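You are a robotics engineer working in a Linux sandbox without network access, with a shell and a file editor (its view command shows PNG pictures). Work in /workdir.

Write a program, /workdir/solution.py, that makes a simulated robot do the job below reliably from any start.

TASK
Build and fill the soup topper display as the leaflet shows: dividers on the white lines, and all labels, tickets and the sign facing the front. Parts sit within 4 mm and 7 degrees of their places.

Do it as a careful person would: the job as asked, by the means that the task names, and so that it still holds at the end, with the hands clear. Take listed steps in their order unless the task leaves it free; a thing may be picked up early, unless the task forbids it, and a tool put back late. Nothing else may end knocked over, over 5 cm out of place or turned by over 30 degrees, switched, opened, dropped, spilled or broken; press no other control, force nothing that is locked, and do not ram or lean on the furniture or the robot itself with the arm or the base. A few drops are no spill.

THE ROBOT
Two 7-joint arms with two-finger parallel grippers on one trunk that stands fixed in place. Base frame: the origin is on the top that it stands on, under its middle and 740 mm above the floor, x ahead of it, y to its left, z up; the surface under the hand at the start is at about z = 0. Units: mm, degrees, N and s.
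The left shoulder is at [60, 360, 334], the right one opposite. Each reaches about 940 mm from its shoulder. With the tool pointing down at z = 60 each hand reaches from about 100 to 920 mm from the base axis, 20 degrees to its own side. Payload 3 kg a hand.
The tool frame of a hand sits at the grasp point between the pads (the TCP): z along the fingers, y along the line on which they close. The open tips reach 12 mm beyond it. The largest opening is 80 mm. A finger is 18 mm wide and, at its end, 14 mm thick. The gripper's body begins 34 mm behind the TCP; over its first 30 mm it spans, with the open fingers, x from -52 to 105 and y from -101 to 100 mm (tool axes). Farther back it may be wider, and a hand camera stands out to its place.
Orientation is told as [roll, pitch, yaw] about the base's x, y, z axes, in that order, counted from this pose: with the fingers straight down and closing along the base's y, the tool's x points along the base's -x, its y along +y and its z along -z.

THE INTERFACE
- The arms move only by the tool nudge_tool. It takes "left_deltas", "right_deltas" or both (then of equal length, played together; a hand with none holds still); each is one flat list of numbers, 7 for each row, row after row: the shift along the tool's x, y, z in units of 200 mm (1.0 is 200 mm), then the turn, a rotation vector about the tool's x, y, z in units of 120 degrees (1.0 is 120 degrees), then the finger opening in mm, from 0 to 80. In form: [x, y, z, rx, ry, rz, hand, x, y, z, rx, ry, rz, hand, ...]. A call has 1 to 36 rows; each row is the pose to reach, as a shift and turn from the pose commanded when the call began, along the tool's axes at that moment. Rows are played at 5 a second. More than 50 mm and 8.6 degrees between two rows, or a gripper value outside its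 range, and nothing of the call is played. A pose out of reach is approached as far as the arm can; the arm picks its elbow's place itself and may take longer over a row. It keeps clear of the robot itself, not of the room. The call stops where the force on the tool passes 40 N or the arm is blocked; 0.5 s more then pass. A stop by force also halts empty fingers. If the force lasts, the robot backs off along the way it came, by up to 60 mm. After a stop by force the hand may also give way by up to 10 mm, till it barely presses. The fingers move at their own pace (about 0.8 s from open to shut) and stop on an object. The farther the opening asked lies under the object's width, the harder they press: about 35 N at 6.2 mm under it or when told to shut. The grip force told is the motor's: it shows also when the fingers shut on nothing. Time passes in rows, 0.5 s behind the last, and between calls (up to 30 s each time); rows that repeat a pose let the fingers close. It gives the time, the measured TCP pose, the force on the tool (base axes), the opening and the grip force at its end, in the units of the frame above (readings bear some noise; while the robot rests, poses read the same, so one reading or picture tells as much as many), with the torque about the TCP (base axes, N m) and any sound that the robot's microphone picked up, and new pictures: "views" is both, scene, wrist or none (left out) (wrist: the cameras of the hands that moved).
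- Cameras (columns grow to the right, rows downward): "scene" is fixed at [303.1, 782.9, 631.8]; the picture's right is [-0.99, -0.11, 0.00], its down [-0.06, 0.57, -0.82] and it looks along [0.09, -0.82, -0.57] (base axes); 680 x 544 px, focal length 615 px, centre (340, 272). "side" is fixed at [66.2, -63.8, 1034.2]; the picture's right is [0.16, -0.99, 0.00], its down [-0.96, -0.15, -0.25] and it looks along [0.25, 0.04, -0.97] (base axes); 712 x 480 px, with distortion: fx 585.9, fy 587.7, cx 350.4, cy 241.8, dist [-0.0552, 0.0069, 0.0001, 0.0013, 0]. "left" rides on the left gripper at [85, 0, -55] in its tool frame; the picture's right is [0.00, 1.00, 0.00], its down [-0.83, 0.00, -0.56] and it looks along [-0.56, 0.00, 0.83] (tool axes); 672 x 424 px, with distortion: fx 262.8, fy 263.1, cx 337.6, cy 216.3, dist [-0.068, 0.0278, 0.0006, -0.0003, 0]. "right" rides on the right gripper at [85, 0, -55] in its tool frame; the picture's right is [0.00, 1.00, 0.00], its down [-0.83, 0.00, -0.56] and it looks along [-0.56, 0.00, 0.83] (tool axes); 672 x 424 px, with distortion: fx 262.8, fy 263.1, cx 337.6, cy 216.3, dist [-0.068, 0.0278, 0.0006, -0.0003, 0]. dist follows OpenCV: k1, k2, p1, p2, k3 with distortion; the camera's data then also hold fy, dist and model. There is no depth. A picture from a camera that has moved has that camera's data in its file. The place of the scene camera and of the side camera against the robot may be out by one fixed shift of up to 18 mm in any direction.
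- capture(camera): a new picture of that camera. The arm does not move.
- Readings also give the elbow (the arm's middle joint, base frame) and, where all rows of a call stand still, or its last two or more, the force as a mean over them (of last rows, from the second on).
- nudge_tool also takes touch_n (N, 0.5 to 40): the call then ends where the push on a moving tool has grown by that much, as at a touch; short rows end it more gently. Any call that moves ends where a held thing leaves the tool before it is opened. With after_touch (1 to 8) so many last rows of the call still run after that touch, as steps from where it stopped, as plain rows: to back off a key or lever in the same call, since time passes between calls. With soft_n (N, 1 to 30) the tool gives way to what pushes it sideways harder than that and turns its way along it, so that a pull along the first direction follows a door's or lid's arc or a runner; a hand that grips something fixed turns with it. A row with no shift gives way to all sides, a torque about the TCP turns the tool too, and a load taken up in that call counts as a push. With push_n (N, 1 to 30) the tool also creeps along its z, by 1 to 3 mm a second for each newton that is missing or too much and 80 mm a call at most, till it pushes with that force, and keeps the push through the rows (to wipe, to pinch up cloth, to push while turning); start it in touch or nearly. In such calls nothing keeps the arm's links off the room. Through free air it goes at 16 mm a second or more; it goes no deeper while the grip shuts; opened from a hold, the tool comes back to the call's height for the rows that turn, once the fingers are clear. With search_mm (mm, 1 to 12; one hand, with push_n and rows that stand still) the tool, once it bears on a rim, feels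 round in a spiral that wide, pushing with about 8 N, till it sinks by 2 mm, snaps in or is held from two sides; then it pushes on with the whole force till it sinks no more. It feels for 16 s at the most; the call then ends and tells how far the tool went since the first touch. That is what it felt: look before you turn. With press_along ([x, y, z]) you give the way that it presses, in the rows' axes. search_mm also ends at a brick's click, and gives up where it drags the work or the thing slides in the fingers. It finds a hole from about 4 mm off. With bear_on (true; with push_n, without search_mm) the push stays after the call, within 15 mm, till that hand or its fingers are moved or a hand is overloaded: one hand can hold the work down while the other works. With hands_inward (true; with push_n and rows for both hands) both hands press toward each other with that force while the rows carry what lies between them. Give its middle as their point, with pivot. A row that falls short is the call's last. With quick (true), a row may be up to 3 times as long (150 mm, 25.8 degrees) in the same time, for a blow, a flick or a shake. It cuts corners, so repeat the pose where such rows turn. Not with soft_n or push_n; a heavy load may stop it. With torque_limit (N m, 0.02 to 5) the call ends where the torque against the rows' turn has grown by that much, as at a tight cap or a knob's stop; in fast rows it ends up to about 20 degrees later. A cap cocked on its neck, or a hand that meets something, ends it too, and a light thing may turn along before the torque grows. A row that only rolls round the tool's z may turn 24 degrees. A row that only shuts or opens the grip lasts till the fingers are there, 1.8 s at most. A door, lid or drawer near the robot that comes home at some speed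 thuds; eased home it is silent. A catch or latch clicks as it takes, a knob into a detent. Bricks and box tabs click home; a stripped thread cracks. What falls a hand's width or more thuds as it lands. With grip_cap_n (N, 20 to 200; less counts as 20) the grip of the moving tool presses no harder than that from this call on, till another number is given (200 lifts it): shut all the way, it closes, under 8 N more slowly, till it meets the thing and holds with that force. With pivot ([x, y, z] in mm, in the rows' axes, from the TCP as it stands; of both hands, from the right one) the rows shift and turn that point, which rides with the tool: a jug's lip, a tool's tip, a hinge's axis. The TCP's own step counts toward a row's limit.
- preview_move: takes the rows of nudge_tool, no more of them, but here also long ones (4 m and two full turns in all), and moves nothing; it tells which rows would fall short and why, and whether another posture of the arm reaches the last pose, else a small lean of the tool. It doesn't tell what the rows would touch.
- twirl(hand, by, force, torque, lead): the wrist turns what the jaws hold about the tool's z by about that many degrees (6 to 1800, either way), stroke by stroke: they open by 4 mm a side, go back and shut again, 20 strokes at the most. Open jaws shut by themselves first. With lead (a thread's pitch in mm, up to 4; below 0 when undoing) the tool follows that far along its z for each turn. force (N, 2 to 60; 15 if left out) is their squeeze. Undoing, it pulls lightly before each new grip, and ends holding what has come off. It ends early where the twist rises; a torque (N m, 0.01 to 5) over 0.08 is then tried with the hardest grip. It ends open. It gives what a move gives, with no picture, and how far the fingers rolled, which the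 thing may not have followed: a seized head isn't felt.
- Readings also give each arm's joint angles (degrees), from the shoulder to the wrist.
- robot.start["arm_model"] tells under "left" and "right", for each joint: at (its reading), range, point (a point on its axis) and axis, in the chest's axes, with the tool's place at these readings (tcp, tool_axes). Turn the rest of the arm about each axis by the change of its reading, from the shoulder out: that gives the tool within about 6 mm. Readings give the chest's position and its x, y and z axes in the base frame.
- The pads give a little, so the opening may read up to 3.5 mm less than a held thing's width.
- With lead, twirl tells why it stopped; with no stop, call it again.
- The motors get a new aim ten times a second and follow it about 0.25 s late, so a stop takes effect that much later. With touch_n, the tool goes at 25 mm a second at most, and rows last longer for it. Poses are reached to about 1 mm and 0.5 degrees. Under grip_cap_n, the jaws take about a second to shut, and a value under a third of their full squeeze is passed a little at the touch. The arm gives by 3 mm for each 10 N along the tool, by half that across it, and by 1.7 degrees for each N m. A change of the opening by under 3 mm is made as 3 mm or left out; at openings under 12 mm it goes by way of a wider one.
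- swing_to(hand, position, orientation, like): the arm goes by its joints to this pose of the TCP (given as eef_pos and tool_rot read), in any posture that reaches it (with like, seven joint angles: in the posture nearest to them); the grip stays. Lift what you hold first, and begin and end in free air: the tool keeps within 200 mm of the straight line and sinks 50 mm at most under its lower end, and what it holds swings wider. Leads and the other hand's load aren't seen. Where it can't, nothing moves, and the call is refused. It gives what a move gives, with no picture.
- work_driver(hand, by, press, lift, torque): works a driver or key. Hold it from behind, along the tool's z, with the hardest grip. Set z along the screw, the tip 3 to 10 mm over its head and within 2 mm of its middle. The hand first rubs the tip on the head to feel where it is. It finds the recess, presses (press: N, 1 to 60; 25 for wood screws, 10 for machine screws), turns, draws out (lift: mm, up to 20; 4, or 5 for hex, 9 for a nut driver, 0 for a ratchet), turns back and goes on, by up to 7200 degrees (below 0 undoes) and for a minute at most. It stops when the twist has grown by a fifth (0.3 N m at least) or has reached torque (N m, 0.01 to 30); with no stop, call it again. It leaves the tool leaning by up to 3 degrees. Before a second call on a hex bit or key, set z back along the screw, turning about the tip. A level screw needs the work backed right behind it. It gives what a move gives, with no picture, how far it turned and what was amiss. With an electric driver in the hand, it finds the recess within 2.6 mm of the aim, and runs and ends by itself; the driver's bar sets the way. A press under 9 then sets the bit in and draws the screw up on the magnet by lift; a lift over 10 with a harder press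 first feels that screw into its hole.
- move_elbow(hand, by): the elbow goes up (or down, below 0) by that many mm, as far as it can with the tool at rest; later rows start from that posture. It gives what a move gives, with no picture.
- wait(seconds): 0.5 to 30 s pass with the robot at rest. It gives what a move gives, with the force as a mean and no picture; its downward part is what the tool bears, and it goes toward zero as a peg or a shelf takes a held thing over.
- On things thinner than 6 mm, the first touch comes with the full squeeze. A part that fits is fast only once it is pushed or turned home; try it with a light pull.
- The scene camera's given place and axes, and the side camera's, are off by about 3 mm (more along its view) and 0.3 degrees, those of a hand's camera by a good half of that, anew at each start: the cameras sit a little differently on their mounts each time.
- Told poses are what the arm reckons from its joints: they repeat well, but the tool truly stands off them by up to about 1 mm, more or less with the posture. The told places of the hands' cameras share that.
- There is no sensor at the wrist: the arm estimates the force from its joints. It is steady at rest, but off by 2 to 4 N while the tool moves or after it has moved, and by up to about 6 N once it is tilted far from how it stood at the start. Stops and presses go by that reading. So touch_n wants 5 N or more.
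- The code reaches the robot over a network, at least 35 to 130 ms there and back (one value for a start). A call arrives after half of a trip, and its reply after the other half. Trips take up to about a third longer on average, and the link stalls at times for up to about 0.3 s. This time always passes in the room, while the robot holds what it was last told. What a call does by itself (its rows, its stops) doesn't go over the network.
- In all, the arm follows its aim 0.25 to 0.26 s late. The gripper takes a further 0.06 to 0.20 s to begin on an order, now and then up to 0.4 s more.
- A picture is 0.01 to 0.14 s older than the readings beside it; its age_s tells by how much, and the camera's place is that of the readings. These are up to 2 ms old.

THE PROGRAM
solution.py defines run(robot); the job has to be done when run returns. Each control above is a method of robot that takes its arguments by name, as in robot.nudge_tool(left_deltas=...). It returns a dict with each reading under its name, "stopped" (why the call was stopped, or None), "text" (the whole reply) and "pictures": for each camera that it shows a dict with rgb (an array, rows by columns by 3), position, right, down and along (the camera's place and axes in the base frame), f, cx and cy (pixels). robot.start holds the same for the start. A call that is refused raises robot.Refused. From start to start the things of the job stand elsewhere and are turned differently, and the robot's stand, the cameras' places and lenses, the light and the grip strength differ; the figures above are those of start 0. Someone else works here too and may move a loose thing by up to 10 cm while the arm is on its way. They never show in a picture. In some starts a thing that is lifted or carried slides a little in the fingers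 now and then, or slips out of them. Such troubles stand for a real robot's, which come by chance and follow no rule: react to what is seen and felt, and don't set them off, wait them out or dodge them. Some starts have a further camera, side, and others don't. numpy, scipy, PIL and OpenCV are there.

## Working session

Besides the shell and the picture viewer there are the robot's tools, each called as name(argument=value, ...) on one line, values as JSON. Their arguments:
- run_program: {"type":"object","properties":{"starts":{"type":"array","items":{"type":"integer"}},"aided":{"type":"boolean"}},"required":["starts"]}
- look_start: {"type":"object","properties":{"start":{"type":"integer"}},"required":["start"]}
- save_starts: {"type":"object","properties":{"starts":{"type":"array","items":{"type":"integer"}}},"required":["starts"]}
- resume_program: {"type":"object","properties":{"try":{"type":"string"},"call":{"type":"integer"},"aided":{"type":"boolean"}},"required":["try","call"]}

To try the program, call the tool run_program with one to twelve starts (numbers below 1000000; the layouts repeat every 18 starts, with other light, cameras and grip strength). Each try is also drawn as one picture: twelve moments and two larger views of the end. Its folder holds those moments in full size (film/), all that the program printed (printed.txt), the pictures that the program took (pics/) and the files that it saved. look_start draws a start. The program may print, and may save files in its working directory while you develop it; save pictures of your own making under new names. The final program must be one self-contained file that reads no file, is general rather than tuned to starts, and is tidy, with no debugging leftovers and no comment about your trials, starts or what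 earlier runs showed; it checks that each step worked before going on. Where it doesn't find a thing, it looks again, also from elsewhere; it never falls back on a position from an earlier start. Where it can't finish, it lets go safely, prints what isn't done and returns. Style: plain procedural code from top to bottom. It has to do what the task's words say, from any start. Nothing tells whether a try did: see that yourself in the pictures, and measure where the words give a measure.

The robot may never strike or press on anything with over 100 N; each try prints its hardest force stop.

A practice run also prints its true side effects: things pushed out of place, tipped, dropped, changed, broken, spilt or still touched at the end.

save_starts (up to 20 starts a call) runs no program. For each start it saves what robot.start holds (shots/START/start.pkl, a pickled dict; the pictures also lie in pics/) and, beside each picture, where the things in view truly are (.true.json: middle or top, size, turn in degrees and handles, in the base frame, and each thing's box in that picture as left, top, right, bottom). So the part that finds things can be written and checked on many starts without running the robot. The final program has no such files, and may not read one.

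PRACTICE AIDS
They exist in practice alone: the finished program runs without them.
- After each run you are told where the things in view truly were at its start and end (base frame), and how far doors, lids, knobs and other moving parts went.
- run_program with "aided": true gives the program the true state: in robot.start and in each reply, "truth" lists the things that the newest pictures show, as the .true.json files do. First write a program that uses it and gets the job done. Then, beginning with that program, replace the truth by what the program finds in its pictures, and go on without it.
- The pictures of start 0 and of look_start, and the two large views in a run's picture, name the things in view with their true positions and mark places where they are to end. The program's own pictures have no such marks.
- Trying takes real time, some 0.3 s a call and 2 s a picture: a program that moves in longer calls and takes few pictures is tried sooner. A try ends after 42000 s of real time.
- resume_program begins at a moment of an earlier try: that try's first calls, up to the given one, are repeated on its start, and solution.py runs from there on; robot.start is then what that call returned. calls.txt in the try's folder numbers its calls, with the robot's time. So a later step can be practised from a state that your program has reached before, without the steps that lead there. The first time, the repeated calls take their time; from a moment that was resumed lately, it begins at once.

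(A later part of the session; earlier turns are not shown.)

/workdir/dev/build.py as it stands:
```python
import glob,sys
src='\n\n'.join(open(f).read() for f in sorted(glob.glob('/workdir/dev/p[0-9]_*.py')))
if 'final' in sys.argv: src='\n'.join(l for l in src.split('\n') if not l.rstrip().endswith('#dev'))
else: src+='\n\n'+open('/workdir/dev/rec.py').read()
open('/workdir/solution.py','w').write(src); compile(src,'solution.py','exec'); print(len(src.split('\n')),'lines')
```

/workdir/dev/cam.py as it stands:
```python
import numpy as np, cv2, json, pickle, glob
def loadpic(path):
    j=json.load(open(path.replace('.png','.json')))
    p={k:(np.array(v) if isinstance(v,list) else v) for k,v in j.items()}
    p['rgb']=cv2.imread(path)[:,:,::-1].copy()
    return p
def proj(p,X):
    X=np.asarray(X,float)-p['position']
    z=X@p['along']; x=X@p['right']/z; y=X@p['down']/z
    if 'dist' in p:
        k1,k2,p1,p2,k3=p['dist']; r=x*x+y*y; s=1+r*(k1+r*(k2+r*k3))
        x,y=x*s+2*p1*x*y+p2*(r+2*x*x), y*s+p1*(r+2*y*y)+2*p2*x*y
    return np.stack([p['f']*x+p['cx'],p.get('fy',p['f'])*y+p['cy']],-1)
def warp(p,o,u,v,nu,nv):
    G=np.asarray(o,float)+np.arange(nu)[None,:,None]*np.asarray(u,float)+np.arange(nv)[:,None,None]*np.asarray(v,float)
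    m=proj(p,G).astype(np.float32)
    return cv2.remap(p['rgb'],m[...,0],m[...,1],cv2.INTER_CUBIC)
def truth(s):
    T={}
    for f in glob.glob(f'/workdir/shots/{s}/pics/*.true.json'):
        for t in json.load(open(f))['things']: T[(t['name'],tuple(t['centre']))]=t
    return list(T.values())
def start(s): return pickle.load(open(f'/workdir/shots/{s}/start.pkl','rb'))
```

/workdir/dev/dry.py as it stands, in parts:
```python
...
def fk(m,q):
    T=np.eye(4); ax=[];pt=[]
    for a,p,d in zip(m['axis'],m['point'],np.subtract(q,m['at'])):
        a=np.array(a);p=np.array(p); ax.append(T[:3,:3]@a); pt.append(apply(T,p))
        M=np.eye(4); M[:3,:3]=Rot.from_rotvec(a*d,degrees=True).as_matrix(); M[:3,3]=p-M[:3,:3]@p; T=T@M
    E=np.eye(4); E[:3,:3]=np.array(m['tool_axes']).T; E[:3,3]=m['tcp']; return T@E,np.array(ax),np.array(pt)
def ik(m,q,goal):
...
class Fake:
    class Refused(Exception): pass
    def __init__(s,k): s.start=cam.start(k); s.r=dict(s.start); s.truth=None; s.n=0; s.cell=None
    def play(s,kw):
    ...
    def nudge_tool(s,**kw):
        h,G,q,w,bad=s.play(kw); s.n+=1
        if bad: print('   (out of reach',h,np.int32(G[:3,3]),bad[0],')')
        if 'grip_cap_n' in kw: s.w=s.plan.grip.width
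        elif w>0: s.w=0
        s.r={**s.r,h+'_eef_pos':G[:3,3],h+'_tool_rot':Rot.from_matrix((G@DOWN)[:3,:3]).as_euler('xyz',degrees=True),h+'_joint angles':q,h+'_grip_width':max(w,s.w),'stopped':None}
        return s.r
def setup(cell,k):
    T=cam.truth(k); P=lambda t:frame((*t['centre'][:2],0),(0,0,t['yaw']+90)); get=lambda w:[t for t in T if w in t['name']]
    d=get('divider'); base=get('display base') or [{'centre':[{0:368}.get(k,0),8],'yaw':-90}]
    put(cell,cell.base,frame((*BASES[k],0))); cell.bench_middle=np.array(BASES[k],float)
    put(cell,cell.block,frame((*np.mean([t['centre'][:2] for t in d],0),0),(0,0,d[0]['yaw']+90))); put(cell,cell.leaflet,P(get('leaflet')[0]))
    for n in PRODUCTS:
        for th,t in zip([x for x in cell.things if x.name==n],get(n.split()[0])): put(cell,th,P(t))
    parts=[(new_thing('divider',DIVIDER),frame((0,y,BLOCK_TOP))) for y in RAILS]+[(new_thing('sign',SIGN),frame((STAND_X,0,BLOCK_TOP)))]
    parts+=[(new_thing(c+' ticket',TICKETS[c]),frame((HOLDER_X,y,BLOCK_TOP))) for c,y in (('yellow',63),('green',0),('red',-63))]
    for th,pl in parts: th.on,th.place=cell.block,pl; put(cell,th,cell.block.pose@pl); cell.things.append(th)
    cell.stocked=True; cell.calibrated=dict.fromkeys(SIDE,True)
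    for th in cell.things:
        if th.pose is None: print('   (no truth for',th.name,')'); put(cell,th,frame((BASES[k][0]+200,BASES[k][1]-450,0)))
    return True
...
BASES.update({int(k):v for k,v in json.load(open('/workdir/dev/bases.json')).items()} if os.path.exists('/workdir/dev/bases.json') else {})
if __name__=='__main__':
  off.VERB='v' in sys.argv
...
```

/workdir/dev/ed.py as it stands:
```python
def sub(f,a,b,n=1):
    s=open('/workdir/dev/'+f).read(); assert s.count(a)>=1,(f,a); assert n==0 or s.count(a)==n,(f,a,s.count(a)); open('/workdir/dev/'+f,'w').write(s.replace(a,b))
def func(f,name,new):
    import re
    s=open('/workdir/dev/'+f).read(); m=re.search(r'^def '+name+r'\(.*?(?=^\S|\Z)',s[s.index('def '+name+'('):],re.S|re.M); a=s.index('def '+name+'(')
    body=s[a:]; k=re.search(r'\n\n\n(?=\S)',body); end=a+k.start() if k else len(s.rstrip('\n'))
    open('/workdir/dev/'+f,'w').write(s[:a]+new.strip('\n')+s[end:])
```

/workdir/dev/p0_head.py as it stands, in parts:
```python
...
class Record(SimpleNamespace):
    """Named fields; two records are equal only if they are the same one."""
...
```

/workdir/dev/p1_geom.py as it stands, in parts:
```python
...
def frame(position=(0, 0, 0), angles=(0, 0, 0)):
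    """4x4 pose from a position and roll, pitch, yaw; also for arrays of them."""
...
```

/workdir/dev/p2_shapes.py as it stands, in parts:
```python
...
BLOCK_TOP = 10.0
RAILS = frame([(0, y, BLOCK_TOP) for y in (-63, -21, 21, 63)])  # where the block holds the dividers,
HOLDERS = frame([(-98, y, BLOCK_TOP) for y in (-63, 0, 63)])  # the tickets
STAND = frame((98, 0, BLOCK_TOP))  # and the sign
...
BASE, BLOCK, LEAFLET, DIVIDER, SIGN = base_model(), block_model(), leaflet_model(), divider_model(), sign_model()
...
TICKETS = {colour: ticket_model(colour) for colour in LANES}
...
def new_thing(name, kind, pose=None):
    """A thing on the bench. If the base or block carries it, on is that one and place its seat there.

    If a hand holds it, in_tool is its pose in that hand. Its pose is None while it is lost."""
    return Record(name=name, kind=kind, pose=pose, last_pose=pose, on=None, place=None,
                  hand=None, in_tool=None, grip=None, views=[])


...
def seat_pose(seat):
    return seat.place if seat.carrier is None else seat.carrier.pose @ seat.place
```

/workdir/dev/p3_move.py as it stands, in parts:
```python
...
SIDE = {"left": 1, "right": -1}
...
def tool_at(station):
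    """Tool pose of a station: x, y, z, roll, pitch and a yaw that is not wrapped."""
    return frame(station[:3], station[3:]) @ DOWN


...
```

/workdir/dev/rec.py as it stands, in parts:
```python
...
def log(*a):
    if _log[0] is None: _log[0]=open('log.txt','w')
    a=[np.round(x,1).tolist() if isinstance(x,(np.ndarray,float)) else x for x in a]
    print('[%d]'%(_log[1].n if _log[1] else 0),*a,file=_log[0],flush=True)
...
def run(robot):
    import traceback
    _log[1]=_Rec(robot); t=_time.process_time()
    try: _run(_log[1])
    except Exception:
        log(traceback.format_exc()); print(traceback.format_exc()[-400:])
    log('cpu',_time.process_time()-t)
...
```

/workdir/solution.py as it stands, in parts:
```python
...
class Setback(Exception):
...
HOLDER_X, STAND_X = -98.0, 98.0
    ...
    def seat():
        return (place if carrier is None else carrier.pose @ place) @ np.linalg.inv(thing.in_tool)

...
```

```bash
    go(cell, giver, tool_now(cell, giver) @ frame((0, 0, -45)), step=12)
    take_over(cell, taker)


def line_up(cell, thing, seat, height, shift):
    """Bring the held thing that high over its seat, by eye; gives the tool pose that seats it."""
    hand = thing.hand
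    for _ in range(4):
        view = look(cell, hand)
        if seat.carrier is not None:
            locate_carrier(cell, view, seat.carrier)
        if locate_load(cell, view, thing) and seat.carrier is cell.base and is_product(thing):
            raise Setback("the " + thing.name + " has slid in the fingers")
        aim = frame((*shift, 0)) @ seat_pose(seat) @ np.linalg.inv(thing.in_tool)
        distance, turn = gap(raised(aim, height), tool_now(cell, hand))
        log("    off aim", vec(np.linalg.inv(tool_now(cell, hand)) @ raised(aim, height)))  #dev
        if distance < 1.5 and turn < 0.8:
            break
        go(cell, hand, raised(aim, height + 4), raised(aim, height), step=6)
    return aim


def lower_in(cell, thing, aim, height):
    """Lower the held thing from that height, feeling for its slot if it meets a rim; True if it is in."""
    hand = thing.hand
    go(cell, hand, raised(aim, height - 3))
    short = feel_to(cell, hand, raised(aim, -1.5), 4 if is_product(thing) else 1.5) - 1.5
    log("  lowered: short", short, "lateral", (tool_now(cell, hand) - aim)[:2, 3], cell.readings[hand + "_ft_force"], cell.readings[hand + "_grip_width"])  #dev
    if short > 5 and not is_product(thing):
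        down = [float(-value) for value in tool_now(cell, hand)[2, :3]]
        cell.readings = cell.robot.nudge_tool(**rows_for(cell, hand, [station_now(cell, hand)] * 2),
                                              push_n=8, search_mm=4, press_along=down)
        follow_load(cell, hand)
        short = (tool_now(cell, hand) - aim)[2, 3]
        log("  searched: short", short, "lateral", (tool_now(cell, hand) - aim)[:2, 3], cell.readings[hand + "_ft_force"])  #dev
    return short < 5


def set_down(cell, thing, seat):
    """Set the held thing on a seat, let it go and measure it."""
    hand, scene = thing.hand, obstacles(cell, thing)
    aim, height = seat_pose(seat) @ np.linalg.inv(thing.in_tool), free_height(scene, thing.kind, seat_pose(seat))
    stations = height and way_in(cell, hand, aim, height)
    if not height or room_along(cell, scene, hand, stations, thing.grip.width + RELEASE).min() < -3:
        raise NoWay("there is no room to set the " + thing.name + " down")
    travel(cell, hand, stations[3], onward=stations[2::-1])
    go(cell, hand, raised(aim, height))
    for shift in SHIFTS:
        aim = line_up(cell, thing, seat, height, shift)
        if lower_in(cell, thing, aim, height):
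            break
        go(cell, hand, raised(tool_now(cell, hand), 8), raised(aim, height + 4), raised(aim, height), step=6)
    else:
        raise Setback("the " + thing.name + " does not go into its seat")
    thing.hand, thing.on, thing.place = None, seat.carrier, seat.carrier and seat.place
    set_fingers(cell, hand, thing.grip.width + RELEASE)
    put(cell, thing, seat_pose(seat))
    back, above = [tool_at(station) for station in way_in(cell, hand, tool_now(cell, hand), 0)[:2]]
    go(cell, hand, above, back, step=12)
    look_at(cell, hand, thing)


def put_away(cell, thing):
    """Set a held thing wherever it can wait: standing if that can be done, else as it hangs in the hand."""
    hand = thing.hand
    take_over(cell, hand)
    seats = resting_places(cell, thing) + free_spots(cell, thing, DOWN @ thing.in_tool, 300)
    for seat in seats:
        seat.cost += strain(cell, hand, seat_pose(seat) @ np.linalg.inv(thing.in_tool))
    for seat in sorted(seats, key=lambda seat: seat.cost):
        if seat.cost < np.inf and thing.hand == hand:
            log("  put away", thing.name, seat_pose(seat)[:3, 3], seat.cost)  #dev
            try:
                set_down(cell, thing, seat)
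            except NoWay:
                continue
            except Setback:
                if thing.hand is None or seat.carrier is None or seat.carrier.pose is None:
                    raise
    if thing.hand is not None:
        raise Setback("the " + thing.name + " cannot be set down")


def bring(cell, things, seats):
    """Take one of the things to one of the seats; False if no hand can, as things stand.

    Where only a loose product is in the way, that one is moved instead."""
    plan, blockers = choose(cell, direct_plans(cell, things, seats))
    for _ in range(2):
        if plan is None and blockers:
            log("aside:", blockers[0].name, blockers[0].pose[:3, 3])  #dev
            plan, blockers = choose(cell, direct_plans(cell, blockers[:1], free_spots(cell, blockers[0])))
    if plan is not None and pick_up(cell, plan):
        set_down(cell, plan.thing, plan.seat)
    return plan is not None


def stand_up(cell, thing):
    """Set a fallen thing upright, with one hand or with both, or else lay it where that is easier."""
    log("STAND UP", thing.name)  #dev
    seats = resting_places(cell, thing)
    if not bring(cell, [thing], seats):
        plan = choose(cell, passing_plans(cell, thing, seats))[0]
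        if plan is None:
            if not bring(cell, [thing], free_spots(cell, thing, straightened(thing.pose))):
                raise Setback("the fallen " + thing.name + " cannot be taken up")
        elif pick_up(cell, plan):
            hand_over(cell, plan)
            put_away(cell, thing)
    if is_upright(thing.pose) and thing.kind is not DIVIDER:
        lose(thing)  # which way it faces has to be seen anew


# ---------------------------------------------------------------- the job

def leaflet_steps(cell):
    """What goes where on the base, in the leaflet's order."""
    places = [("divider", 0, y) for y in LINES[::-1]]
    places += [(colour + " ticket", TICKET_X, LANES[colour]) for colour in ("yellow", "green", "red")]
    places += [(name, x, LANES[kind.colour]) for name, kind in PRODUCTS.items() for x in (PRODUCT_X, -PRODUCT_X)]
    places += [("sign", SIGN_X, 0)]
    return [Record(name=name, seats=[new_seat(cell.base, frame((x, y, FLOOR)) @ flip)
                                     for flip in FLIPS[:2 if name == "divider" else 1]]) for name, x, y in places]


def occupant(cell, step):
    return next((thing for thing in others(cell) if thing.name == step.name and thing.on is cell.base
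                 and gap(thing.place, step.seats[0].place)[0] < 10), None)


def is_done(cell, step):
    thing = occupant(cell, step)
    if thing is None or cell.base.pose is None:
        return False
    centre = frame(thing.kind.middle)
    return any(shift < 3 and turn < 5 for shift, turn in
               (gap(thing.pose @ centre, seat_pose(seat) @ centre) for seat in step.seats))


def do_step(cell, steps, step):
    """One move towards having a step done: straight to its place, else by way of another."""
    log("STEP", step.name, step.seats[0].place[:2, 3], cell.readings["time_s"], "AGAIN" * (occupant(cell, step) is not None))  #dev
    placed = [occupant(cell, other) for other in steps if is_done(cell, other)]
    things = [occupant(cell, step)] if occupant(cell, step) else [
        thing for thing in cell.things if thing.name == step.name and thing not in placed]
    if not bring(cell, things, step.seats):
        if not any(bring(cell, [thing], resting_places(cell, thing)) for thing in things):
            raise Setback("the " + step.name + " cannot be reached")


def work(cell, steps):
    """Put right whatever is amiss, else go on with the first step that is not done."""
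    find_lost(cell)
    held = [thing for thing in cell.things if thing.hand is not None]
    fallen = [thing for thing in cell.things if not is_upright(thing.pose)]
    open_steps = [step for step in steps if not is_done(cell, step)]
    if held:
        put_away(cell, held[0])
    elif fallen:
        stand_up(cell, fallen[0])
    elif open_steps:
        do_step(cell, steps, open_steps[0])
    find_lost(cell)
    inspect(cell)


def draw_up(cell):
    """Raise hands that are low, straight up."""
    for hand in SIDE:
        station = station_now(cell, hand)
        if station[2] < 150:
            with suppress(Setback):
                move(cell, hand, [np.r_[station[:2], 160, station[3:]]], 20)


def let_go(cell):
    """Lower what a hand still holds until it rests on something, and take the hands clear."""
    for hand in sorted(SIDE, key=cell.parked.get):
        thing = held_by(cell, hand)
        if thing is not None:
            with suppress(Setback):
                feel_to(cell, hand, raised(tool_now(cell, hand), -tool_now(cell, hand)[2, 3]), 4)
            lose(thing)
            set_fingers(cell, hand, thing.grip.width + RELEASE)
            draw_up(cell)
        with suppress(Setback):
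            park(cell, hand)


def new_cell(robot):
    """All that is known of the robot and the bench."""
    start = robot.start
    cell = Record(robot=robot, readings=start, bench_middle=None, working="right",
                  opening=dict.fromkeys(SIDE, 80.0), parked=dict.fromkeys(SIDE, False),
                  correction=dict.fromkeys(SIDE, np.eye(4)), grey={}, mount={}, shoulder={}, arm={})
    cell.base, cell.block = new_thing("base", BASE), new_thing("block", BLOCK)
    cell.leaflet = new_thing("leaflet", LEAFLET)
    cell.things = [cell.base, cell.block, cell.leaflet, new_thing("mast", MAST, np.eye(4))]
    cell.things += [new_thing(name, kind) for name, kind in PRODUCTS.items() for _ in range(2)]
    for hand in SIDE:
        cell.mount[hand] = np.linalg.inv(tool_now(cell, hand)) @ told_camera(start["pictures"][hand])
        cell.arm[hand] = arm_model(start, hand)
        cell.shoulder[hand] = cell.arm[hand].points[0]
        cell.things.append(new_thing("arm foot", ARM_FOOT, frame((*cell.shoulder[hand][:2], 0))))
    return cell


def run(robot):
    cell = new_cell(robot)
    if not take_stock(cell):
        print("Not done: nothing is built, for the base, the leaflet or the block is not to be seen.")
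        return
    steps, most, vain, trouble = leaflet_steps(cell), 0, 0, None
    while vain < 14:
        try:
            work(cell, steps)
            trouble = None
        except (Setback, robot.Refused) as setback:
            log("SETBACK", setback)  #dev
            trouble = setback
            draw_up(cell)
        done = sum(is_done(cell, step) for step in steps)
        if done == len(steps) and trouble is None:
            break
        most, vain = max(most, done), 0 if done > most else vain + 1
    let_go(cell)
    left = [step.name for step in steps if not is_done(cell, step)]
    if left or trouble:
        print("Not done:", ", ".join(left) or "the last check", "(%s)" % trouble if trouble else "")
EOF
python3 - <<'EOF'
import sys; sys.path.insert(0,'/workdir/dev')
from ed import *
sub('p0_head.py','from functools import lru_cache\n','from functools import lru_cache\nfrom itertools import islice\n')
sub('p2_shapes.py','width=width, cost=cost, spare=spare)','width=width, cost=cost, spare=spare, sink=0)')
sub('p7_plan.py','''            reach = max(-apply(tool, (x, y, 12))[2] for x in (-9, 9) for y in (0,)) + point[2]
''','''            reach = 12 * -(tool[:3, 2] @ up) + 9 * abs(tool[:3, 0] @ up)
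''')
sub('rec.py',"""def _snap(name):
    f=globals()[name]
    def g(cell,view,thing,*a,**k):""","""def _snap(name):
    f=globals()[name]
    def g(cell,views,thing,*a,**k):
        view=views[-1] if isinstance(views,list) else views""")
sub('rec.py',"args=(a,k))","args=(a,k),views=[(v.number,v.camera) for v in (views if isinstance(views,list) else [views])])")
sub('rec.py',"return f(cell,view,thing,*a,**k)","return f(cell,views,thing,*a,**k)")
sub('rec.py',"for _n in ('locate','locate_load'): _snap(_n)","""for _n in ('locate','locate_load','find_anyhow'): _snap(_n)
_look=look
def look(cell,hand):
    v=_look(cell,hand); v.number=_log[1].n; return v""")
sub('off.py',"rd=start; pic={}; tr=None","rd=start; pic={}; tr=None; shots={}")
sub('off.py',"            yield n,name[5:]","""            cell.views=[]
            for m,camera in kw.get('views',[]):
                cell.readings=shots[m][1]; cell.views.append(make_view(cell,*list(shots[m][0].items())[0])); cell.views[-1].camera=camera
            cell.readings=rd
            yield n,name[5:]""")
sub('off.py',"if name=='capture': pic.update(r['pictures'])","if name=='capture': pic.update(r['pictures']); shots[n]=(r['pictures'],rd)")
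EOF
cat > /workdir/dev/t24.py <<'EOF'
from off import *
import off; off.VERB=True
for run in sys.argv[1:]:
    R=load(run); cell=new_cell(SimpleNamespace(start=R[0][2],truth=None)); V=views_of(cell,R[:16]); print(run)
    for h in SIDE: calibrate(cell,h,[v for v in V if v.hand==h])
EOF
cd /workdir/dev && python3 t24.py 012_start7 012_start8 012_start16
```

```text
012_start7
  pads left [0.95, 0.9, -0.78, -0.0, -0.0, -0.28] 1.00
  pads left [0.98, 0.88, -0.79, -0.0, -0.0, -0.3] 0.96
  pads right [2.17, -0.85, -0.1, -0.0, 0.0, -0.13] 1.00
  pads right [2.18, -0.86, -0.04, 0.0, 0.0, -0.13] 1.00
  pads right [2.11, -0.82, 0.11, 0.0, 0.0, -0.21] 1.00
012_start8
  pads left [1.63, 2.04, 3.36, 0.0, 0.0, 0.26] 1.00
  pads left [1.7, 2.01, 3.41, -0.0, 0.0, 0.3] 0.97
  pads right [1.44, 1.16, 0.1, -0.0, 0.0, 0.05] 1.00
  pads right [1.4, 1.22, 0.31, 0.0, -0.0, -0.02] 0.97
  pads right [1.43, 1.23, 0.29, 0.0, 0.0, 0.01] 1.00
012_start16
  pads left [1.22, -1.49, -0.94, 0.0, -0.0, -0.11] 1.00
  pads left [1.24, -1.51, -0.97, 0.0, -0.0, -0.12] 0.99
  pads right [-0.61, -2.56, -3.26, 0.0, -0.0, 0.01] 1.00
  pads right [-0.66, -2.52, -3.13, 0.0, -0.0, -0.03] 0.98
  pads right [-0.66, -2.53, -3.08, 0.0, 0.0, -0.05] 1.00
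```

```bash
cd /workdir/dev && python3 - <<'EOF'
from ed import *
sub('dry.py',"'stopped':None}\n        return s.r","'stopped':None,h+'_elbow':fk(s.start['arm_model'][h],q)[2][3]+(0,0,334)}\n        return s.r\n    def swing_to(s,hand,position,orientation,like):\n        q,ok=ik(s.start['arm_model'][hand],like,tool_at([*position,*orientation])); s.r={**s.r,hand+'_joint angles':q}; return s.r")
sub('dry.py',"""    parts=[(new_thing('divider',DIVIDER),frame((0,y,BLOCK_TOP))) for y in RAILS]+[(new_thing('sign',SIGN),frame((STAND_X,0,BLOCK_TOP)))]
    parts+=[(new_thing(c+' ticket',TICKETS[c]),frame((HOLDER_X,y,BLOCK_TOP))) for c,y in (('yellow',63),('green',0),('red',-63))]""","""    parts=[(new_thing('divider',DIVIDER),p) for p in RAILS]+[(new_thing('sign',SIGN),STAND)]
    parts+=[(new_thing(c+' ticket',TICKETS[c]),p) for c,p in zip(('red','green','yellow'),HOLDERS)]""")
sub('dry.py',"    cell.stocked=True; cell.calibrated=dict.fromkeys(SIDE,True)\n","")
s=open('dry.py').read(); i=s.index("if __name__")
s=s[:i]+'''def blind(R,out):
    off.look=lambda c,h:Record(camera=np.eye(4))
    for n in ('locate','locate_load'): setattr(off,n,lambda *a,**kw:None)
    off.locate_carrier=lambda c,v,t:t.pose; off.outline=lambda *a:[]; off.check_around=lambda *a:True
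    def pk(cell,plan,f=pick_up):
        g=seat_pose(plan.seat); out.append('%s%s%s/%d%s'%(plan.hand[0].upper(),plan.thing.name[:3],'>pass' if plan.next_grip else '' if plan.seat.carrier is cell.base else '>aside',round(plan.take[2][4]),'e' if plan.grip.width==32 else '')); return f(cell,plan)
    def gr(cell,hand,thing,grip,pose,f=grasp): R.width=grip.width; return f(cell,hand,thing,grip,pose)
    def la(cell,t,b,n,f=look_around):
        w=cell.working; v=f(cell,t,b,n); out.append('(%d views)'%len(v)) if len(v)<n else out.append('(sw)') if w!=cell.working else 0; return v
    off.pick_up=pk; off.grasp=gr; off.look_around=la
    def rc(cell,*a,f=draw_up): out.append('SETBACK(%s)'%sys.exc_info()[1]); return f(cell,*a)
    off.draw_up=rc
if __name__=='__main__':
  off.VERB='v' in sys.argv
  for k in [int(a) for a in sys.argv[1:] if a!='v']:
    R=Fake(k); t0=time.time(); out=[]
    off.take_stock=lambda c:setup(c,k); blind(R,out)
    try: off.run(R)
    except Exception: import traceback; traceback.print_exc()
    print(k,' '.join(out),'%ds'%(time.time()-t0),flush=True)
'''
s=s.replace("""        if 'grip_cap_n' in kw: s.w=s.plan.grip.width
        elif w>0: s.w=0
""","""        if 'grip_cap_n' in kw: s.w[h]=s.width
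        elif w>0: s.w[h]=0
""").replace("max(w,s.w)","max(w,s.w[h])").replace("s.cell=None","s.cell=None; s.w={'left':0,'right':0}")
open('dry.py','w').write(s)
EOF
export OMP_NUM_THREADS=1 OPENBLAS_NUM_THREADS=1; (timeout 560 python3 dry.py 0 1 2 3 4 5 6 7 8 > /tmp/a.txt 2>&1 &) ; timeout 560 python3 dry.py 9 10 11 12 13 14 15 16 17 > /tmp/b.txt 2>&1; sleep 5; cut -c1-420 /tmp/a.txt /tmp/b.txt | head -60
```

```text
0 Rdiv/0 Rdiv/0 Rdiv/0 Ldiv/0 Ryel/0 Rgre/0 Rred/0 Rher/0 Rher/0 Lcro/0 Lcro/0 Lchi/0 Rchi/0 Rsig/0 12s
1 Rdiv/0 Rdiv/0 Rdiv/0 Ldiv/0 Ryel/0 Rgre/10 Rred/0 Rher/0 Rcro>aside/0 Rher/10 Rcro/0 Rcro/0 Rchi/0 Rchi/0 Rsig/0 21s
2 Rdiv/0 Rdiv/0 Rcro>aside/0 Rdiv/0 Rdiv/0 Ryel/0 Rgre/0 Rred/0 Rher/0 Lher/0 Lcro/0 Lcro/10 Rchi/0 Rchi/20 Lsig/0 23s
3 Rdiv/10 Rdiv/0 Rdiv/0 Rdiv/0 Ryel/0e Rcro>aside/0 Rgre/-10 Rred/0 Rher/0 Rher/10 Rcro/0 Rcro/0 Rchi/0 Rchi/0 Rsig/0 15s
   (no truth for crouton carton )
4 Rdiv/10 Rdiv/0 Rdiv/0 Rdiv/0 Ryel/0e Rgre/0 Rred/-10e Rher/0 Rher/0 Rcro/0 Lcro/0 Lchi/0 Lchi/0 Lsig/0 21s
5 Rdiv/0 Rdiv/0 Rdiv/0 Rdiv/0 Ryel/0 Rgre/20 Rred/0 Rher/0 Rher/20 Lcro/0 Rcro/10 Rchi/0 Rchi/0 Rsig/0 11s
6 Rdiv/0 Rdiv/0 Rdiv/0 Rdiv/10 Ryel/0 Rgre/0 Rred/0 Rher/0 Rchi>aside/0 Rher/30 Rcro/0 Lcro/0 Rchi/0 Rchi/10 Rsig/0 22s
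7 Rdiv/0 Rdiv/0 Rdiv/0 Ldiv/0 Ryel/0 Rcro>aside/0 Rgre/10 Rred/0 Rher/0 Lher/0 Lcro/0 Lcro/0 Lchi/0 Rchi/0 Rsig/0 16s
8 Rdiv/20 Rdiv/0 Rdiv/0 Rdiv/0 Ryel/0 Rgre/10 Rred/0 Rher/0 Rher/0 Rcro/0 Lcro/0 Lchi/0 Lchi/20 Lsig/0 33s
9 Rdiv/0 Rdiv/0 Ldiv/0 Ldiv/0 Ryel/0 Rgre/0 Rred/0 Rher/0 Rher/0 Rcro/0 Rcro/0 Rchi/0 Lchi/0 Lsig/0 11s
10 Rdiv/0 Rdiv/0 Rdiv/0 Rdiv/0 Ryel/-10 Rgre/10 Rred/0 Rher/0 Rher/20 Rcro/10 Rcro/20 Rchi/0 Rchi/20 Rsig/0 14s
11 Rdiv/0 Rdiv/0 Rdiv/0 Rcro>aside/0 SETBACK(there is no clear way for the right hand) Rdiv/0 Ryel/0e Rgre/10 Rred/0 Rher/0 Lher/0 Lcro/0 Rcro/0 Rchi/0 Rchi/0 Rsig/0 20s
12 Rdiv/20 Rdiv/0 Rdiv/0 Ldiv/0 Ryel/0 Rgre/0 Rred/0 Rher/0 Rher/0 Rcro/0 Lcro/0 Rchi/0 Rchi/0 Rsig/0 17s
13 Rdiv/0 Rdiv/0 Rdiv/0 Rdiv/0 Ryel/0e Rgre/10 Rred/0 Lher/0 Lher/0 SETBACK(there is no clear way for the left hand) Lher/0 Lcro/0 Rcro/0 Rchi/0 Rchi/20 Rsig/0 14s
Not done: yellow ticket, green ticket, red ticket, herb carton, herb carton, crouton carton, crouton carton, chili bottle, chili bottle, sign (there is no clear way for the right hand)
14 Rdiv/10 Rdiv/0 Rdiv/0 Rdiv/0 SETBACK(there is no clear way for the right hand) SETBACK(there is no clear way for the right hand) SETBACK(there is no clear way for the right hand) SETBACK(there is no clear way for the right hand) SETBACK(there is no clear way for the right hand) SETBACK(there is no clear way for the right hand) SETBACK(there is no clear way for the right hand) SETBACK(there is no clear way for the 
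   (out of reach right [ 483 -472  500] (0, [48, -8, 23, 152, -11, 40, 119]) )
   (out of reach right [ 483 -472  500] (0, [49, -8, 23, 152, -11, 40, 119]) )
15 Rdiv/20 Rdiv/0 Rdiv/0 Rdiv/0 Ryel/0 Lcro>aside/0 Rgre/-10 Rred/20 Rher/0 Rher/40 Lcro/0 Lcro/0 Lchi/0 Lchi/0 Lsig/10 35s
16 Rdiv/0 Rdiv/0 Rdiv/0 Ldiv/0 Ryel/0 Rgre/0 Rred/0 Lher/0 Lher/0 Lcro/0 Rcro/0 Rchi/0 Lchi/0 Lsig/0 11s
Not done: green ticket, red ticket, herb carton, herb carton, crouton carton, crouton carton, chili bottle, chili bottle, sign 
17 Rdiv/10 Rdiv/0 Rdiv/0 Rdiv/0 Ryel/20e Rher>aside/0 Lcro>aside/0 Lcro>aside/0 Lcro>aside/0 Lcro>aside/0 Lcro>aside/0 Lcro>aside/0 Lcro>aside/0 Lcro>aside/0 Lcro>aside/0 Lcro>aside/0 Lcro>aside/0 Lcro>aside/0 Lcro>aside/0 43s
```

```bash
cd /workdir/dev && export OMP_NUM_THREADS=1 OPENBLAS_NUM_THREADS=1; (python3 dry.py 17 v 2>&1 | sed 's/\.0\b//g; s/, /,/g' | awk '/STEP green/{f=1} f' | grep -v "off aim\|lowered\|gripped" | head -36 | cut -c1-170 > /tmp/a.txt &) ; python3 dry.py 14 v 2>&1 | sed 's/\.0\b//g; s/, /,/g' | awk '/STEP yellow/{f=1} f' | grep -v "off aim\|lowered\|gripped" | head -24 | cut -c1-170; sleep 8; echo; cat /tmp/a.txt; cat t11.py
```

```text
STEP yellow ticket [-79,-6] 0 
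  try yellow ticket right [204.8,396.2,45,0,0,161] [289,52,47,0,0,180] width 32 cost 80.5 room 7.8
   arm cannot follow right [302.2,389.6,150] [58,60,24,55,-23,68,-81] -94
  try yellow ticket right [204.8,396.2,45,0,0,-19] [289,52,47,0,0,0] width 32 cost 83.7 room 1
   arm cannot follow right [237.4,404.3,125] [-164,99,164,10,-164,179,119] -471.4
  try yellow ticket right [204.8,396.2,45,0,10,-19] [289,52,47,0,10,0] width 32 cost 88.4 room 3.7
   arm cannot follow right [273.1,407.6,139.8] [164,97,-164,27,164,121,-23] -49.3
  try yellow ticket right [204.8,396.2,45,0,20,-19] [289,52,47,0,20,0] width 32 cost 96.8 room 7.7
   arm cannot follow right [276,403.2,139.2] [64,60,9,55,12,66,83] -88.1
  try yellow ticket right [204.8,396.2,45,0,-10,161] [289,52,47,0,-10,180] width 32 cost 107 room 7.7
   arm cannot follow right [273.1,407.6,149.8] [-137,99,154,15,-164,140,59] -597.8
  try yellow ticket right [204.8,396.2,45,0,30,-19] [289,52,47,0,30,0] width 32 cost 111.6 room 7.7
   arm cannot follow right [278.7,399.3,138.2] [61,62,12,52,20,68,78] -85
  try yellow ticket right [204.8,396.2,45,0,40,-19] [289,52,47,0,40,0] width 32 cost 131.6 room 3.9
   arm cannot follow right [281,396,136.8] [57,64,14,51,27,71,73] -90.6
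  try yellow ticket right [204.8,396.2,45,0,-20,161] [289,52,47,0,-20,180] width 32 cost 138.5 room 3.9
   arm cannot follow right [276,403.2,170] [46,60,39,62,-16,65,-84] -150.2
  try yellow ticket left [204.8,396.2,45,0,40,-19] [289,52,47,0,40,0] width 32 cost 150.9 room 3.9
   arm cannot follow right [496.8,-312,460.6] [35,-23,-24,121,-9,81,20] -422
SETBACK there is no clear way for the right hand
STEP yellow ticket [-79,-6] 0 
  try yellow ticket right [204.8,396.2,45,0,0,161] [289,52,47,0,0,180] width 32 cost 80.5 room 7.8
   arm cannot follow right [302.2,389.6,150] [58,60,24,55,-23,68,-81] -94
  try yellow ticket right [204.8,396.2,45,0,0,-19] [289,52,47,0,0,0] width 32 cost 83.7 room 1

STEP green ticket [-79,-54] 0 
aside: herb carton [283,-77,0]
  try herb carton right [283,-77,54,0,0,154] [480,-412,54,0,0,0] width 28 cost 30.5 room 3.7
STEP green ticket [-79,-54] 0 
aside: crouton carton [345,-188,0]
  try crouton carton left [345,-188,84,0,0,-73] [305,-212,84,0,0,0] width 52 cost 33.8 room 30
   unwound [33,9,24,131,-23,43,115] [61,8,-3,132,-16,42,110] (0,1.7075472925031877e-06)
STEP green ticket [-79,-54] 0 
aside: crouton carton [305,-212,0]
  try crouton carton left [305,-212,84,0,0,0] [305,-212,84,0,0,0] width 52 cost 15.7 room 30
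   unwound [70,-11,-28,159,-18,18,18] [3,-13,47,159,23,19,-11] (0,1.7075472925031877e-06)
   unwound [3,-13,47,159,23,19,-11] [-5,-16,57,158,32,21,-16] (0,1.7075472925031877e-06)
   unwound [-87,-29,153,110,18,44,54] [-61,-44,121,108,47,55,38] (0,0)
   unwound [-54,-15,112,135,4,39,94] [-48,-21,106,135,13,40,87] (0,1.7075472925031877e-06)
STEP green ticket [-79,-54] 0 
aside: crouton carton [305,-212,0]
  try crouton carton left [305,-212,84,0,0,0] [305,-212,84,0,0,0] width 52 cost 15.7 room 30
   unwound [-77,18,115,157,-43,24,36] [15,-11,33,160,14,18,-4] (0,1.7075472925031877e-06)
   unwound [15,-11,33,160,14,18,-4] [-3,-15,55,159,30,20,-15] (0,1.7075472925031877e-06)
   unwound [-87,-29,153,110,18,44,54] [-61,-44,121,108,47,55,38] (0,0)
   unwound [-54,-15,112,135,4,39,94] [-48,-21,106,135,13,40,87] (0,1.7075472925031877e-06)
STEP green ticket [-79,-54] 0 
aside: crouton carton [305,-212,0]
  try crouton carton left [305,-212,84,0,0,0] [305,-212,84,0,0,0] width 52 cost 15.7 room 30
   unwound [-77,18,115,157,-43,24,36] [15,-11,33,160,14,18,-4] (0,1.7075472925031877e-06)
   unwound [15,-11,33,160,14,18,-4] [-3,-15,55,159,30,20,-15] (0,1.7075472925031877e-06)
   unwound [-87,-29,153,110,18,44,54] [-61,-44,121,108,47,55,38] (0,0)
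   unwound [-54,-15,112,135,4,39,94] [-48,-21,106,135,13,40,87] (0,0)
STEP green ticket [-79,-54] 0 
aside: crouton carton [305,-212,0]
  try crouton carton left [305,-212,84,0,0,0] [305,-212,84,0,0,0] width 52 cost 15.7 room 30
   unwound [-77,18,115,157,-43,24,36] [15,-11,33,160,14,18,-4] (0,0)
   unwound [15,-11,33,160,14,18,-4] [-3,-15,55,159,30,20,-15] (0,0)
   unwound [-87,-29,153,110,18,44,54] [-61,-44,121,108,47,55,38] (0,0)
   unwound [-54,-15,112,135,4,39,94] [-48,-21,106,135,13,40,87] (0,1.7075472925031877e-06)
STEP green ticket [-79,-54] 0 
# state: everything before step N placed; list best plans for step N
import off,dry; from dry import *
def state(k,N):
    R=Fake(k); R.w=0; cell=new_cell(R); setup(cell,k)
    for name,place in leaflet_steps()[:N]:
        t=next(x for x in cell.things if x.name==name and x.on is not cell.base); t.on,t.place=cell.base,place; put(cell,t,cell.base.pose@place)
    return cell
if __name__=='__main__':
    k,N,M=map(int,sys.argv[1:4]); cell=state(k,N); name,place=leaflet_steps()[N]
    things=[x for x in cell.things if x.name==name and x.on is not cell.base]
    for p in candidates(cell,things,[(cell.base.pose@place,0)])[:M]:
        t0=time.time(); lay_out(cell,p); print(p.hand,round(p.cost),p.lift,p.drop,*[np.int32(s[2]).tolist() for s in (p.take,p.leave)] if p.lift and p.drop else '',[b and b.name for b in p.blockers],round(p.room,1),'%.2fs'%(time.time()-t0))
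```

```bash
cd /workdir && python3 dev/build.py
```

```text
1955 lines
```

run_program(starts=[0,12,8,9], aided=true)

```text
start 0: the program ran to its end; ended at 732 s after 479 calls; force stops 0; side effects: none; picture: runs/015_start0/film.png
truly, at the start (base frame, mm): lane divider middle [386.0, 326.0, 29.0], turned -103.0 degrees; lane divider middle [376.0, 285.0, 29.0], turned -103.0 degrees; lane divider middle [366.0, 245.0, 29.0], turned -103.0 degrees; lane divider middle [356.0, 204.0, 29.0], turned -103.0 degrees; header sign middle [469.0, 242.0, 83.0], turned -103.0 degrees; herb salt carton middle [168.0, -29.0, 31.0], turned -150.0 degrees; herb salt carton middle [475.0, -167.0, 31.0], turned 131.0 degrees; green price ticket middle [276.0, 288.0, 30.0], turned -103.0 degrees; crouton carton middle [248.0, -295.0, 46.0], turned 62.0 degrees; crouton carton middle [300.0, -197.0, 46.0], turned 105.0 degrees; yellow price ticket middle [290.0, 349.0, 30.0], turned -103.0 degrees; chili oil bottle middle [573.0, -309.0, 53.0], turned 93.0 degrees; chili oil bottle middle [113.0, -164.0, 53.0], turned 137.0 degrees; red price ticket middle [261.0, 227.0, 30.0], turned -103.0 degrees; leaflet middle [632.0, 41.0, 133.0], turned -91.0 degrees; parts block middle [371.0, 265.0, 18.0], turned -103.0 degrees
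truly, at the end (base frame, mm): lane divider middle [368.0, -64.0, 31.0], turned -90.0 degrees; lane divider middle [369.0, -28.0, 31.0], turned -90.0 degrees; lane divider middle [369.0, 32.0, 31.0], turned -90.0 degrees; lane divider middle [368.0, 80.0, 31.0], turned -90.0 degrees; header sign middle [444.0, 8.0, 85.0], turned -90.0 degrees; herb salt carton middle [346.0, -46.0, 43.0], turned -90.0 degrees; herb salt carton middle [390.0, -46.0, 43.0], turned -90.0 degrees; green price ticket middle [289.0, -46.0, 32.0], turned -90.0 degrees; crouton carton middle [346.0, 4.0, 58.0], turned -90.0 degrees; crouton carton middle [390.0, 3.0, 58.0], turned -90.0 degrees; yellow price ticket middle [289.0, 2.0, 32.0], turned -90.0 degrees; chili oil bottle middle [347.0, 56.0, 65.0], turned -92.0 degrees; chili oil bottle middle [390.0, 55.0, 65.0], turned -92.0 degrees; red price ticket middle [289.0, 56.0, 32.0], turned -90.0 degrees; drying board middle [248.0, 800.0, 20.0], turned -90.0 degrees

start 12: the program ran to its end; ended at 747 s after 449 calls; force stops 0; side effects: none; picture: runs/015_start12/film.png
truly, at the start (base frame, mm): lane divider middle [374.0, 336.0, 29.0], turned -103.0 degrees; lane divider middle [365.0, 295.0, 29.0], turned -103.0 degrees; lane divider middle [355.0, 255.0, 29.0], turned -103.0 degrees; lane divider middle [345.0, 214.0, 29.0], turned -103.0 degrees; header sign middle [457.0, 252.0, 83.0], turned -103.0 degrees; herb salt carton middle [430.0, -139.0, 31.0], turned -145.0 degrees; herb salt carton middle [317.0, -165.0, 31.0], turned 18.0 degrees; green price ticket middle [264.0, 298.0, 30.0], turned -103.0 degrees; crouton carton middle [235.0, -347.0, 46.0], turned -105.0 degrees; crouton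 carton middle [455.0, -278.0, 46.0], turned -158.0 degrees; yellow price ticket middle [279.0, 359.0, 30.0], turned -103.0 degrees; chili oil bottle middle [412.0, -381.0, 53.0], turned -140.0 degrees; chili oil bottle middle [661.0, -313.0, 53.0], turned -36.0 degrees; red price ticket middle [250.0, 237.0, 30.0], turned -103.0 degrees; leaflet middle [668.0, 16.0, 133.0], turned -88.0 degrees; display base middle [418.0, 8.0, 20.0], turned -90.0 degrees
truly, at the end (base frame, mm): lane divider middle [417.0, -67.0, 31.0], turned -91.0 degrees; lane divider middle [417.0, -31.0, 31.0], turned -91.0 degrees; lane divider middle [418.0, 77.0, 31.0], turned -91.0 degrees; lane divider middle [418.0, 29.0, 31.0], turned -91.0 degrees; header sign middle [497.0, 235.0, 83.0], turned -88.0 degrees; herb salt carton middle [440.0, -49.0, 43.0], turned -91.0 degrees; herb salt carton middle [396.0, -48.0, 43.0], turned -91.0 degrees; green price ticket middle [339.0, -48.0, 32.0], turned -91.0 degrees; crouton carton middle [397.0, 1.0, 58.0], turned -91.0 degrees; crouton carton middle [440.0, -1.0, 58.0], turned -90.0 degrees; yellow price ticket middle [340.0, 0.0, 32.0], turned -90.0 degrees; chili oil bottle middle [398.0, 54.0, 65.0], turned -89.0 degrees; chili oil bottle middle [441.0, 54.0, 65.0], turned -88.0 degrees; red price ticket middle [340.0, 53.0, 32.0], turned -90.0 degrees; drying board middle [298.0, 800.0, 20.0], turned -90.0 degrees; cover plate middle [243.0, 840.0, 15.0], turned -90.0 degrees
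Not done: sign (the fallen sign cannot be taken up)

start 8: the program ran to its end; ended at 1463 s after 791 calls; force stops 0; side effects: none; picture: runs/015_start8/film.png
truly, at the start (base frame, mm): lane divider middle [347.0, 330.0, 29.0], turned -103.0 degrees; lane divider middle [338.0, 289.0, 29.0], turned -103.0 degrees; lane divider middle [328.0, 248.0, 29.0], turned -103.0 degrees; lane divider middle [319.0, 207.0, 29.0], turned -103.0 degrees; header sign middle [431.0, 245.0, 83.0], turned -103.0 degrees; herb salt carton middle [381.0, -397.0, 31.0], turned -125.0 degrees; herb salt carton middle [529.0, -282.0, 31.0], turned 124.0 degrees; green price ticket middle [237.0, 291.0, 30.0], turned -103.0 degrees; crouton carton middle [340.0, -185.0, 46.0], turned -153.0 degrees; crouton carton middle [256.0, -169.0, 46.0], turned -173.0 degrees; yellow price ticket middle [252.0, 352.0, 30.0], turned -103.0 degrees; chili oil bottle middle [220.0, -383.0, 53.0], turned 93.0 degrees; chili oil bottle middle [193.0, -46.0, 53.0], turned 179.0 degrees; red price ticket middle [223.0, 229.0, 30.0], turned -103.0 degrees; display base middle [418.0, 8.0, 20.0], turned -90.0 degrees; leaflet middle [674.0, 64.0, 133.0], turned -93.0 degrees
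truly, at the end (base frame, mm): lane divider middle [347.0, 330.0, 29.0], turned -103.0 degrees; lane divider middle [338.0, 289.0, 29.0], turned -103.0 degrees; lane divider middle [418.0, 32.0, 31.0], turned -90.0 degrees; lane divider middle [418.0, 80.0, 31.0], turned 90.0 degrees; header sign middle [432.0, 245.0, 83.0], turned -103.0 degrees; herb salt carton middle [381.0, -397.0, 31.0], turned -125.0 degrees; herb salt carton middle [529.0, -282.0, 31.0], turned 124.0 degrees; green price ticket middle [237.0, 291.0, 30.0], turned -103.0 degrees; crouton carton middle [340.0, -185.0, 46.0], turned -153.0 degrees; crouton carton middle [256.0, -169.0, 46.0], turned -173.0 degrees; yellow price ticket middle [252.0, 352.0, 30.0], turned -103.0 degrees; chili oil bottle middle [220.0, -383.0, 53.0], turned 93.0 degrees; chili oil bottle middle [193.0, -46.0, 53.0], turned 179.0 degrees; red price ticket middle [223.0, 229.0, 30.0], turned -103.0 degrees; drying board middle [298.0, 800.0, 20.0], turned -90.0 degrees; cover plate middle [243.0, 840.0, 15.0], turned -90.0 degrees
Not done: divider, divider, divider, yellow ticket, green ticket, red ticket, herb carton, herb carton, crouton carton, crouton carton, chili bottle, chili bottle, sign (the divider is not to be seen)

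start 9: the program ran to its end; ended at 96 s after 64 calls; force stops 0; side effects: none; picture: runs/015_start9/film.png
truly, at the start (base frame, mm): lane divider middle [362.0, 353.0, 29.0], turned -70.0 degrees; lane divider middle [377.0, 313.0, 29.0], turned -70.0 degrees; lane divider middle [391.0, 274.0, 29.0], turned -70.0 degrees; lane divider middle [406.0, 235.0, 29.0], turned -70.0 degrees; header sign middle [478.0, 329.0, 83.0], turned -70.0 degrees; herb salt carton middle [300.0, -163.0, 31.0], turned -73.0 degrees; herb salt carton middle [161.0, -27.0, 31.0], turned -150.0 degrees; green price ticket middle [292.0, 260.0, 30.0], turned -70.0 degrees; crouton carton middle [422.0, -418.0, 46.0], turned -27.0 degrees; crouton carton middle [573.0, -341.0, 46.0], turned -158.0 degrees; yellow price ticket middle [270.0, 319.0, 30.0], turned -70.0 degrees; chili oil bottle middle [204.0, -286.0, 53.0], turned 34.0 degrees; chili oil bottle middle [425.0, -249.0, 53.0], turned 89.0 degrees; red price ticket middle [314.0, 201.0, 30.0], turned -70.0 degrees; leaflet middle [678.0, -10.0, 133.0], turned -91.0 degrees; display base middle [418.0, 8.0, 20.0], turned -90.0 degrees
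truly, at the end (base frame, mm): lane divider middle [362.0, 353.0, 29.0], turned -70.0 degrees; lane divider middle [377.0, 313.0, 29.0], turned -70.0 degrees; lane divider middle [419.0, 32.0, 31.0], turned -90.0 degrees; lane divider middle [419.0, 80.0, 31.0], turned -90.0 degrees; header sign middle [478.0, 329.0, 83.0], turned -70.0 degrees; herb salt carton middle [300.0, -163.0, 31.0], turned -73.0 degrees; herb salt carton middle [161.0, -27.0, 31.0], turned -150.0 degrees; green price ticket middle [292.0, 260.0, 30.0], turned -70.0 degrees; crouton carton middle [422.0, -418.0, 46.0], turned -27.0 degrees; crouton carton middle [573.0, -341.0, 46.0], turned -158.0 degrees; yellow price ticket middle [270.0, 319.0, 30.0], turned -70.0 degrees; chili oil bottle middle [204.0, -286.0, 53.0], turned 34.0 degrees; chili oil bottle middle [425.0, -249.0, 53.0], turned 89.0 degrees; red price ticket middle [314.0, 201.0, 30.0], turned -70.0 degrees; display base middle [418.0, 8.0, 20.0], turned -90.0 degrees; parts block middle [384.0, 294.0, 18.0], turned -70.0 degrees
Not done: divider, divider, yellow ticket, green ticket, red ticket, herb carton, herb carton, crouton carton, crouton carton, chili bottle, chili bottle, sign (there is no clear way for the right hand)
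```

```bash
cd /workdir && cat > dev/lg.sh <<'EOF'
#!/bin/bash
grep -v "stop: stopped in row.*changed by as much\|move ended\|pads " /workdir/runs/$1/log.txt | sed 's/-0\.0\b/0/g; s/\.0\b//g; s/, /,/g; s/  */ /g' | cut -c1-${2:-200}
EOF
bash dev/lg.sh 015_start0 190 | sed -n '/SLIP/,/STEP/p' | head -70; echo; bash dev/lg.sh 015_start9 190 | tail -n +28 | head -32
```

```text
[39] divider [420,79.6,11] -0.1 support 0.9 ERR [1,-0.4,-1] -0.1 tilt 0.2/0
[39] STEP divider [0,24] 62.7 
[39] try divider right [392.6,273.2,40.6,0,0,20.3] [418.9,31.1,41.6,-0.1,0,0] width 4 cost 9.2 room 8.1
[42] block [385.6,293.1,-0.5] 20.2 support 0.98 swell -1.05
[42] divider [392.5,273.7,9.4] 20.4 support 1 ERR [0.5,-0.4,-0.6] 0.4 tilt 0.4/0
[45] gripped 4.1 36.5 [0.1,-1.7,0.1]
[50] base [418.7,7.6,-1.1] 0 support 0.83 swell -0.14
[50] held divider 0.79 0.88 [0.2,0,0.7,-0.1,-0.3,0] px 0.9 ERR [1.1,-0.2,-0.5] 0 tilt 0.1/0 
[50] off aim [0.2,1,-0.4,-0.1,0,-0.1]
[52] lowered: short 0.6 lateral [0.7,-0.3] [2.2,-0.9,-0.5] 4.1
[55] base [418.7,7.3,-1.1] 0 support 0.92 swell -0.12
[55] divider [420.7,31.6,10.5] 0.2 support 1 ERR [1.9,-0.4,-1.5] 0.2 tilt 0.7/0
[57] unwound [24,20,21,130,-14,30,57] [39,13,7,131,-2,35,49] (0.22360679774996944,0.09999999998562095)
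[63] base [418.5,8.4,-1.3] 0 support 0.92 swell 0.02
[63] base [418.7,7,-1.2] 0 support 0.87 swell -0.02
[63] divider [419.7,79.6,11] 0 support 0.9 ERR [0.6,-0.4,-1] 0 tilt 0.2/0
[63] divider [419.6,31.2,11.5] 0.2 support 0.9 ERR [0.5,-0.7,-0.5] 0.2 tilt 0.3/0
[63] STEP divider [0,-36] 94.4 
[63] try divider left [378.3,312.8,40.5,0,0,20.2] [418.7,-28.9,41.9,-0.1,0,0] width 4 cost 15.1 room 8.1
[64] unwound [37,9,20,131,-21,43,114] [63,8,-5,132,-16,42,110] (0.30000000000002086,1.2074182697257333e-06)
[64] arm cannot follow right [482.8,-314,429.1] [48,-32,-34,130,-19,75,31] -474.5
[64] SETBACK there is no clear way for the right hand
[64] STEP divider [0,-36] 96.5 
[64] try divider left [378.3,312.8,40.5,0,0,20.2] [418.7,-28.9,41.9,-0.1,0,0] width 4 cost 15.1 room 8.1
[64] arm cannot follow right [482.8,-314,429.1] [48,-32,-34,130,-19,75,31] -474.5
[64] SETBACK there is no clear way for the right hand
[64] STEP divider [0,-36] 96.5 
[64] try divider left [378.3,312.8,40.5,0,0,20.2] [418.7,-28.9,41.9,-0.1,0,0] width 4 cost 15.1 room 8.1
[64] arm cannot follow right [482.8,-314,429.1] [48,-32,-34,130,-19,75,31] -474.5
[64] SETBACK there is no clear way for the right hand
[64] STEP divider [0,-36] 96.5 
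[64] try divider left [378.3,312.8,40.5,0,0,20.2] [418.7,-28.9,41.9,-0.1,0,0] width 4 cost 15.1 room 8.1
```

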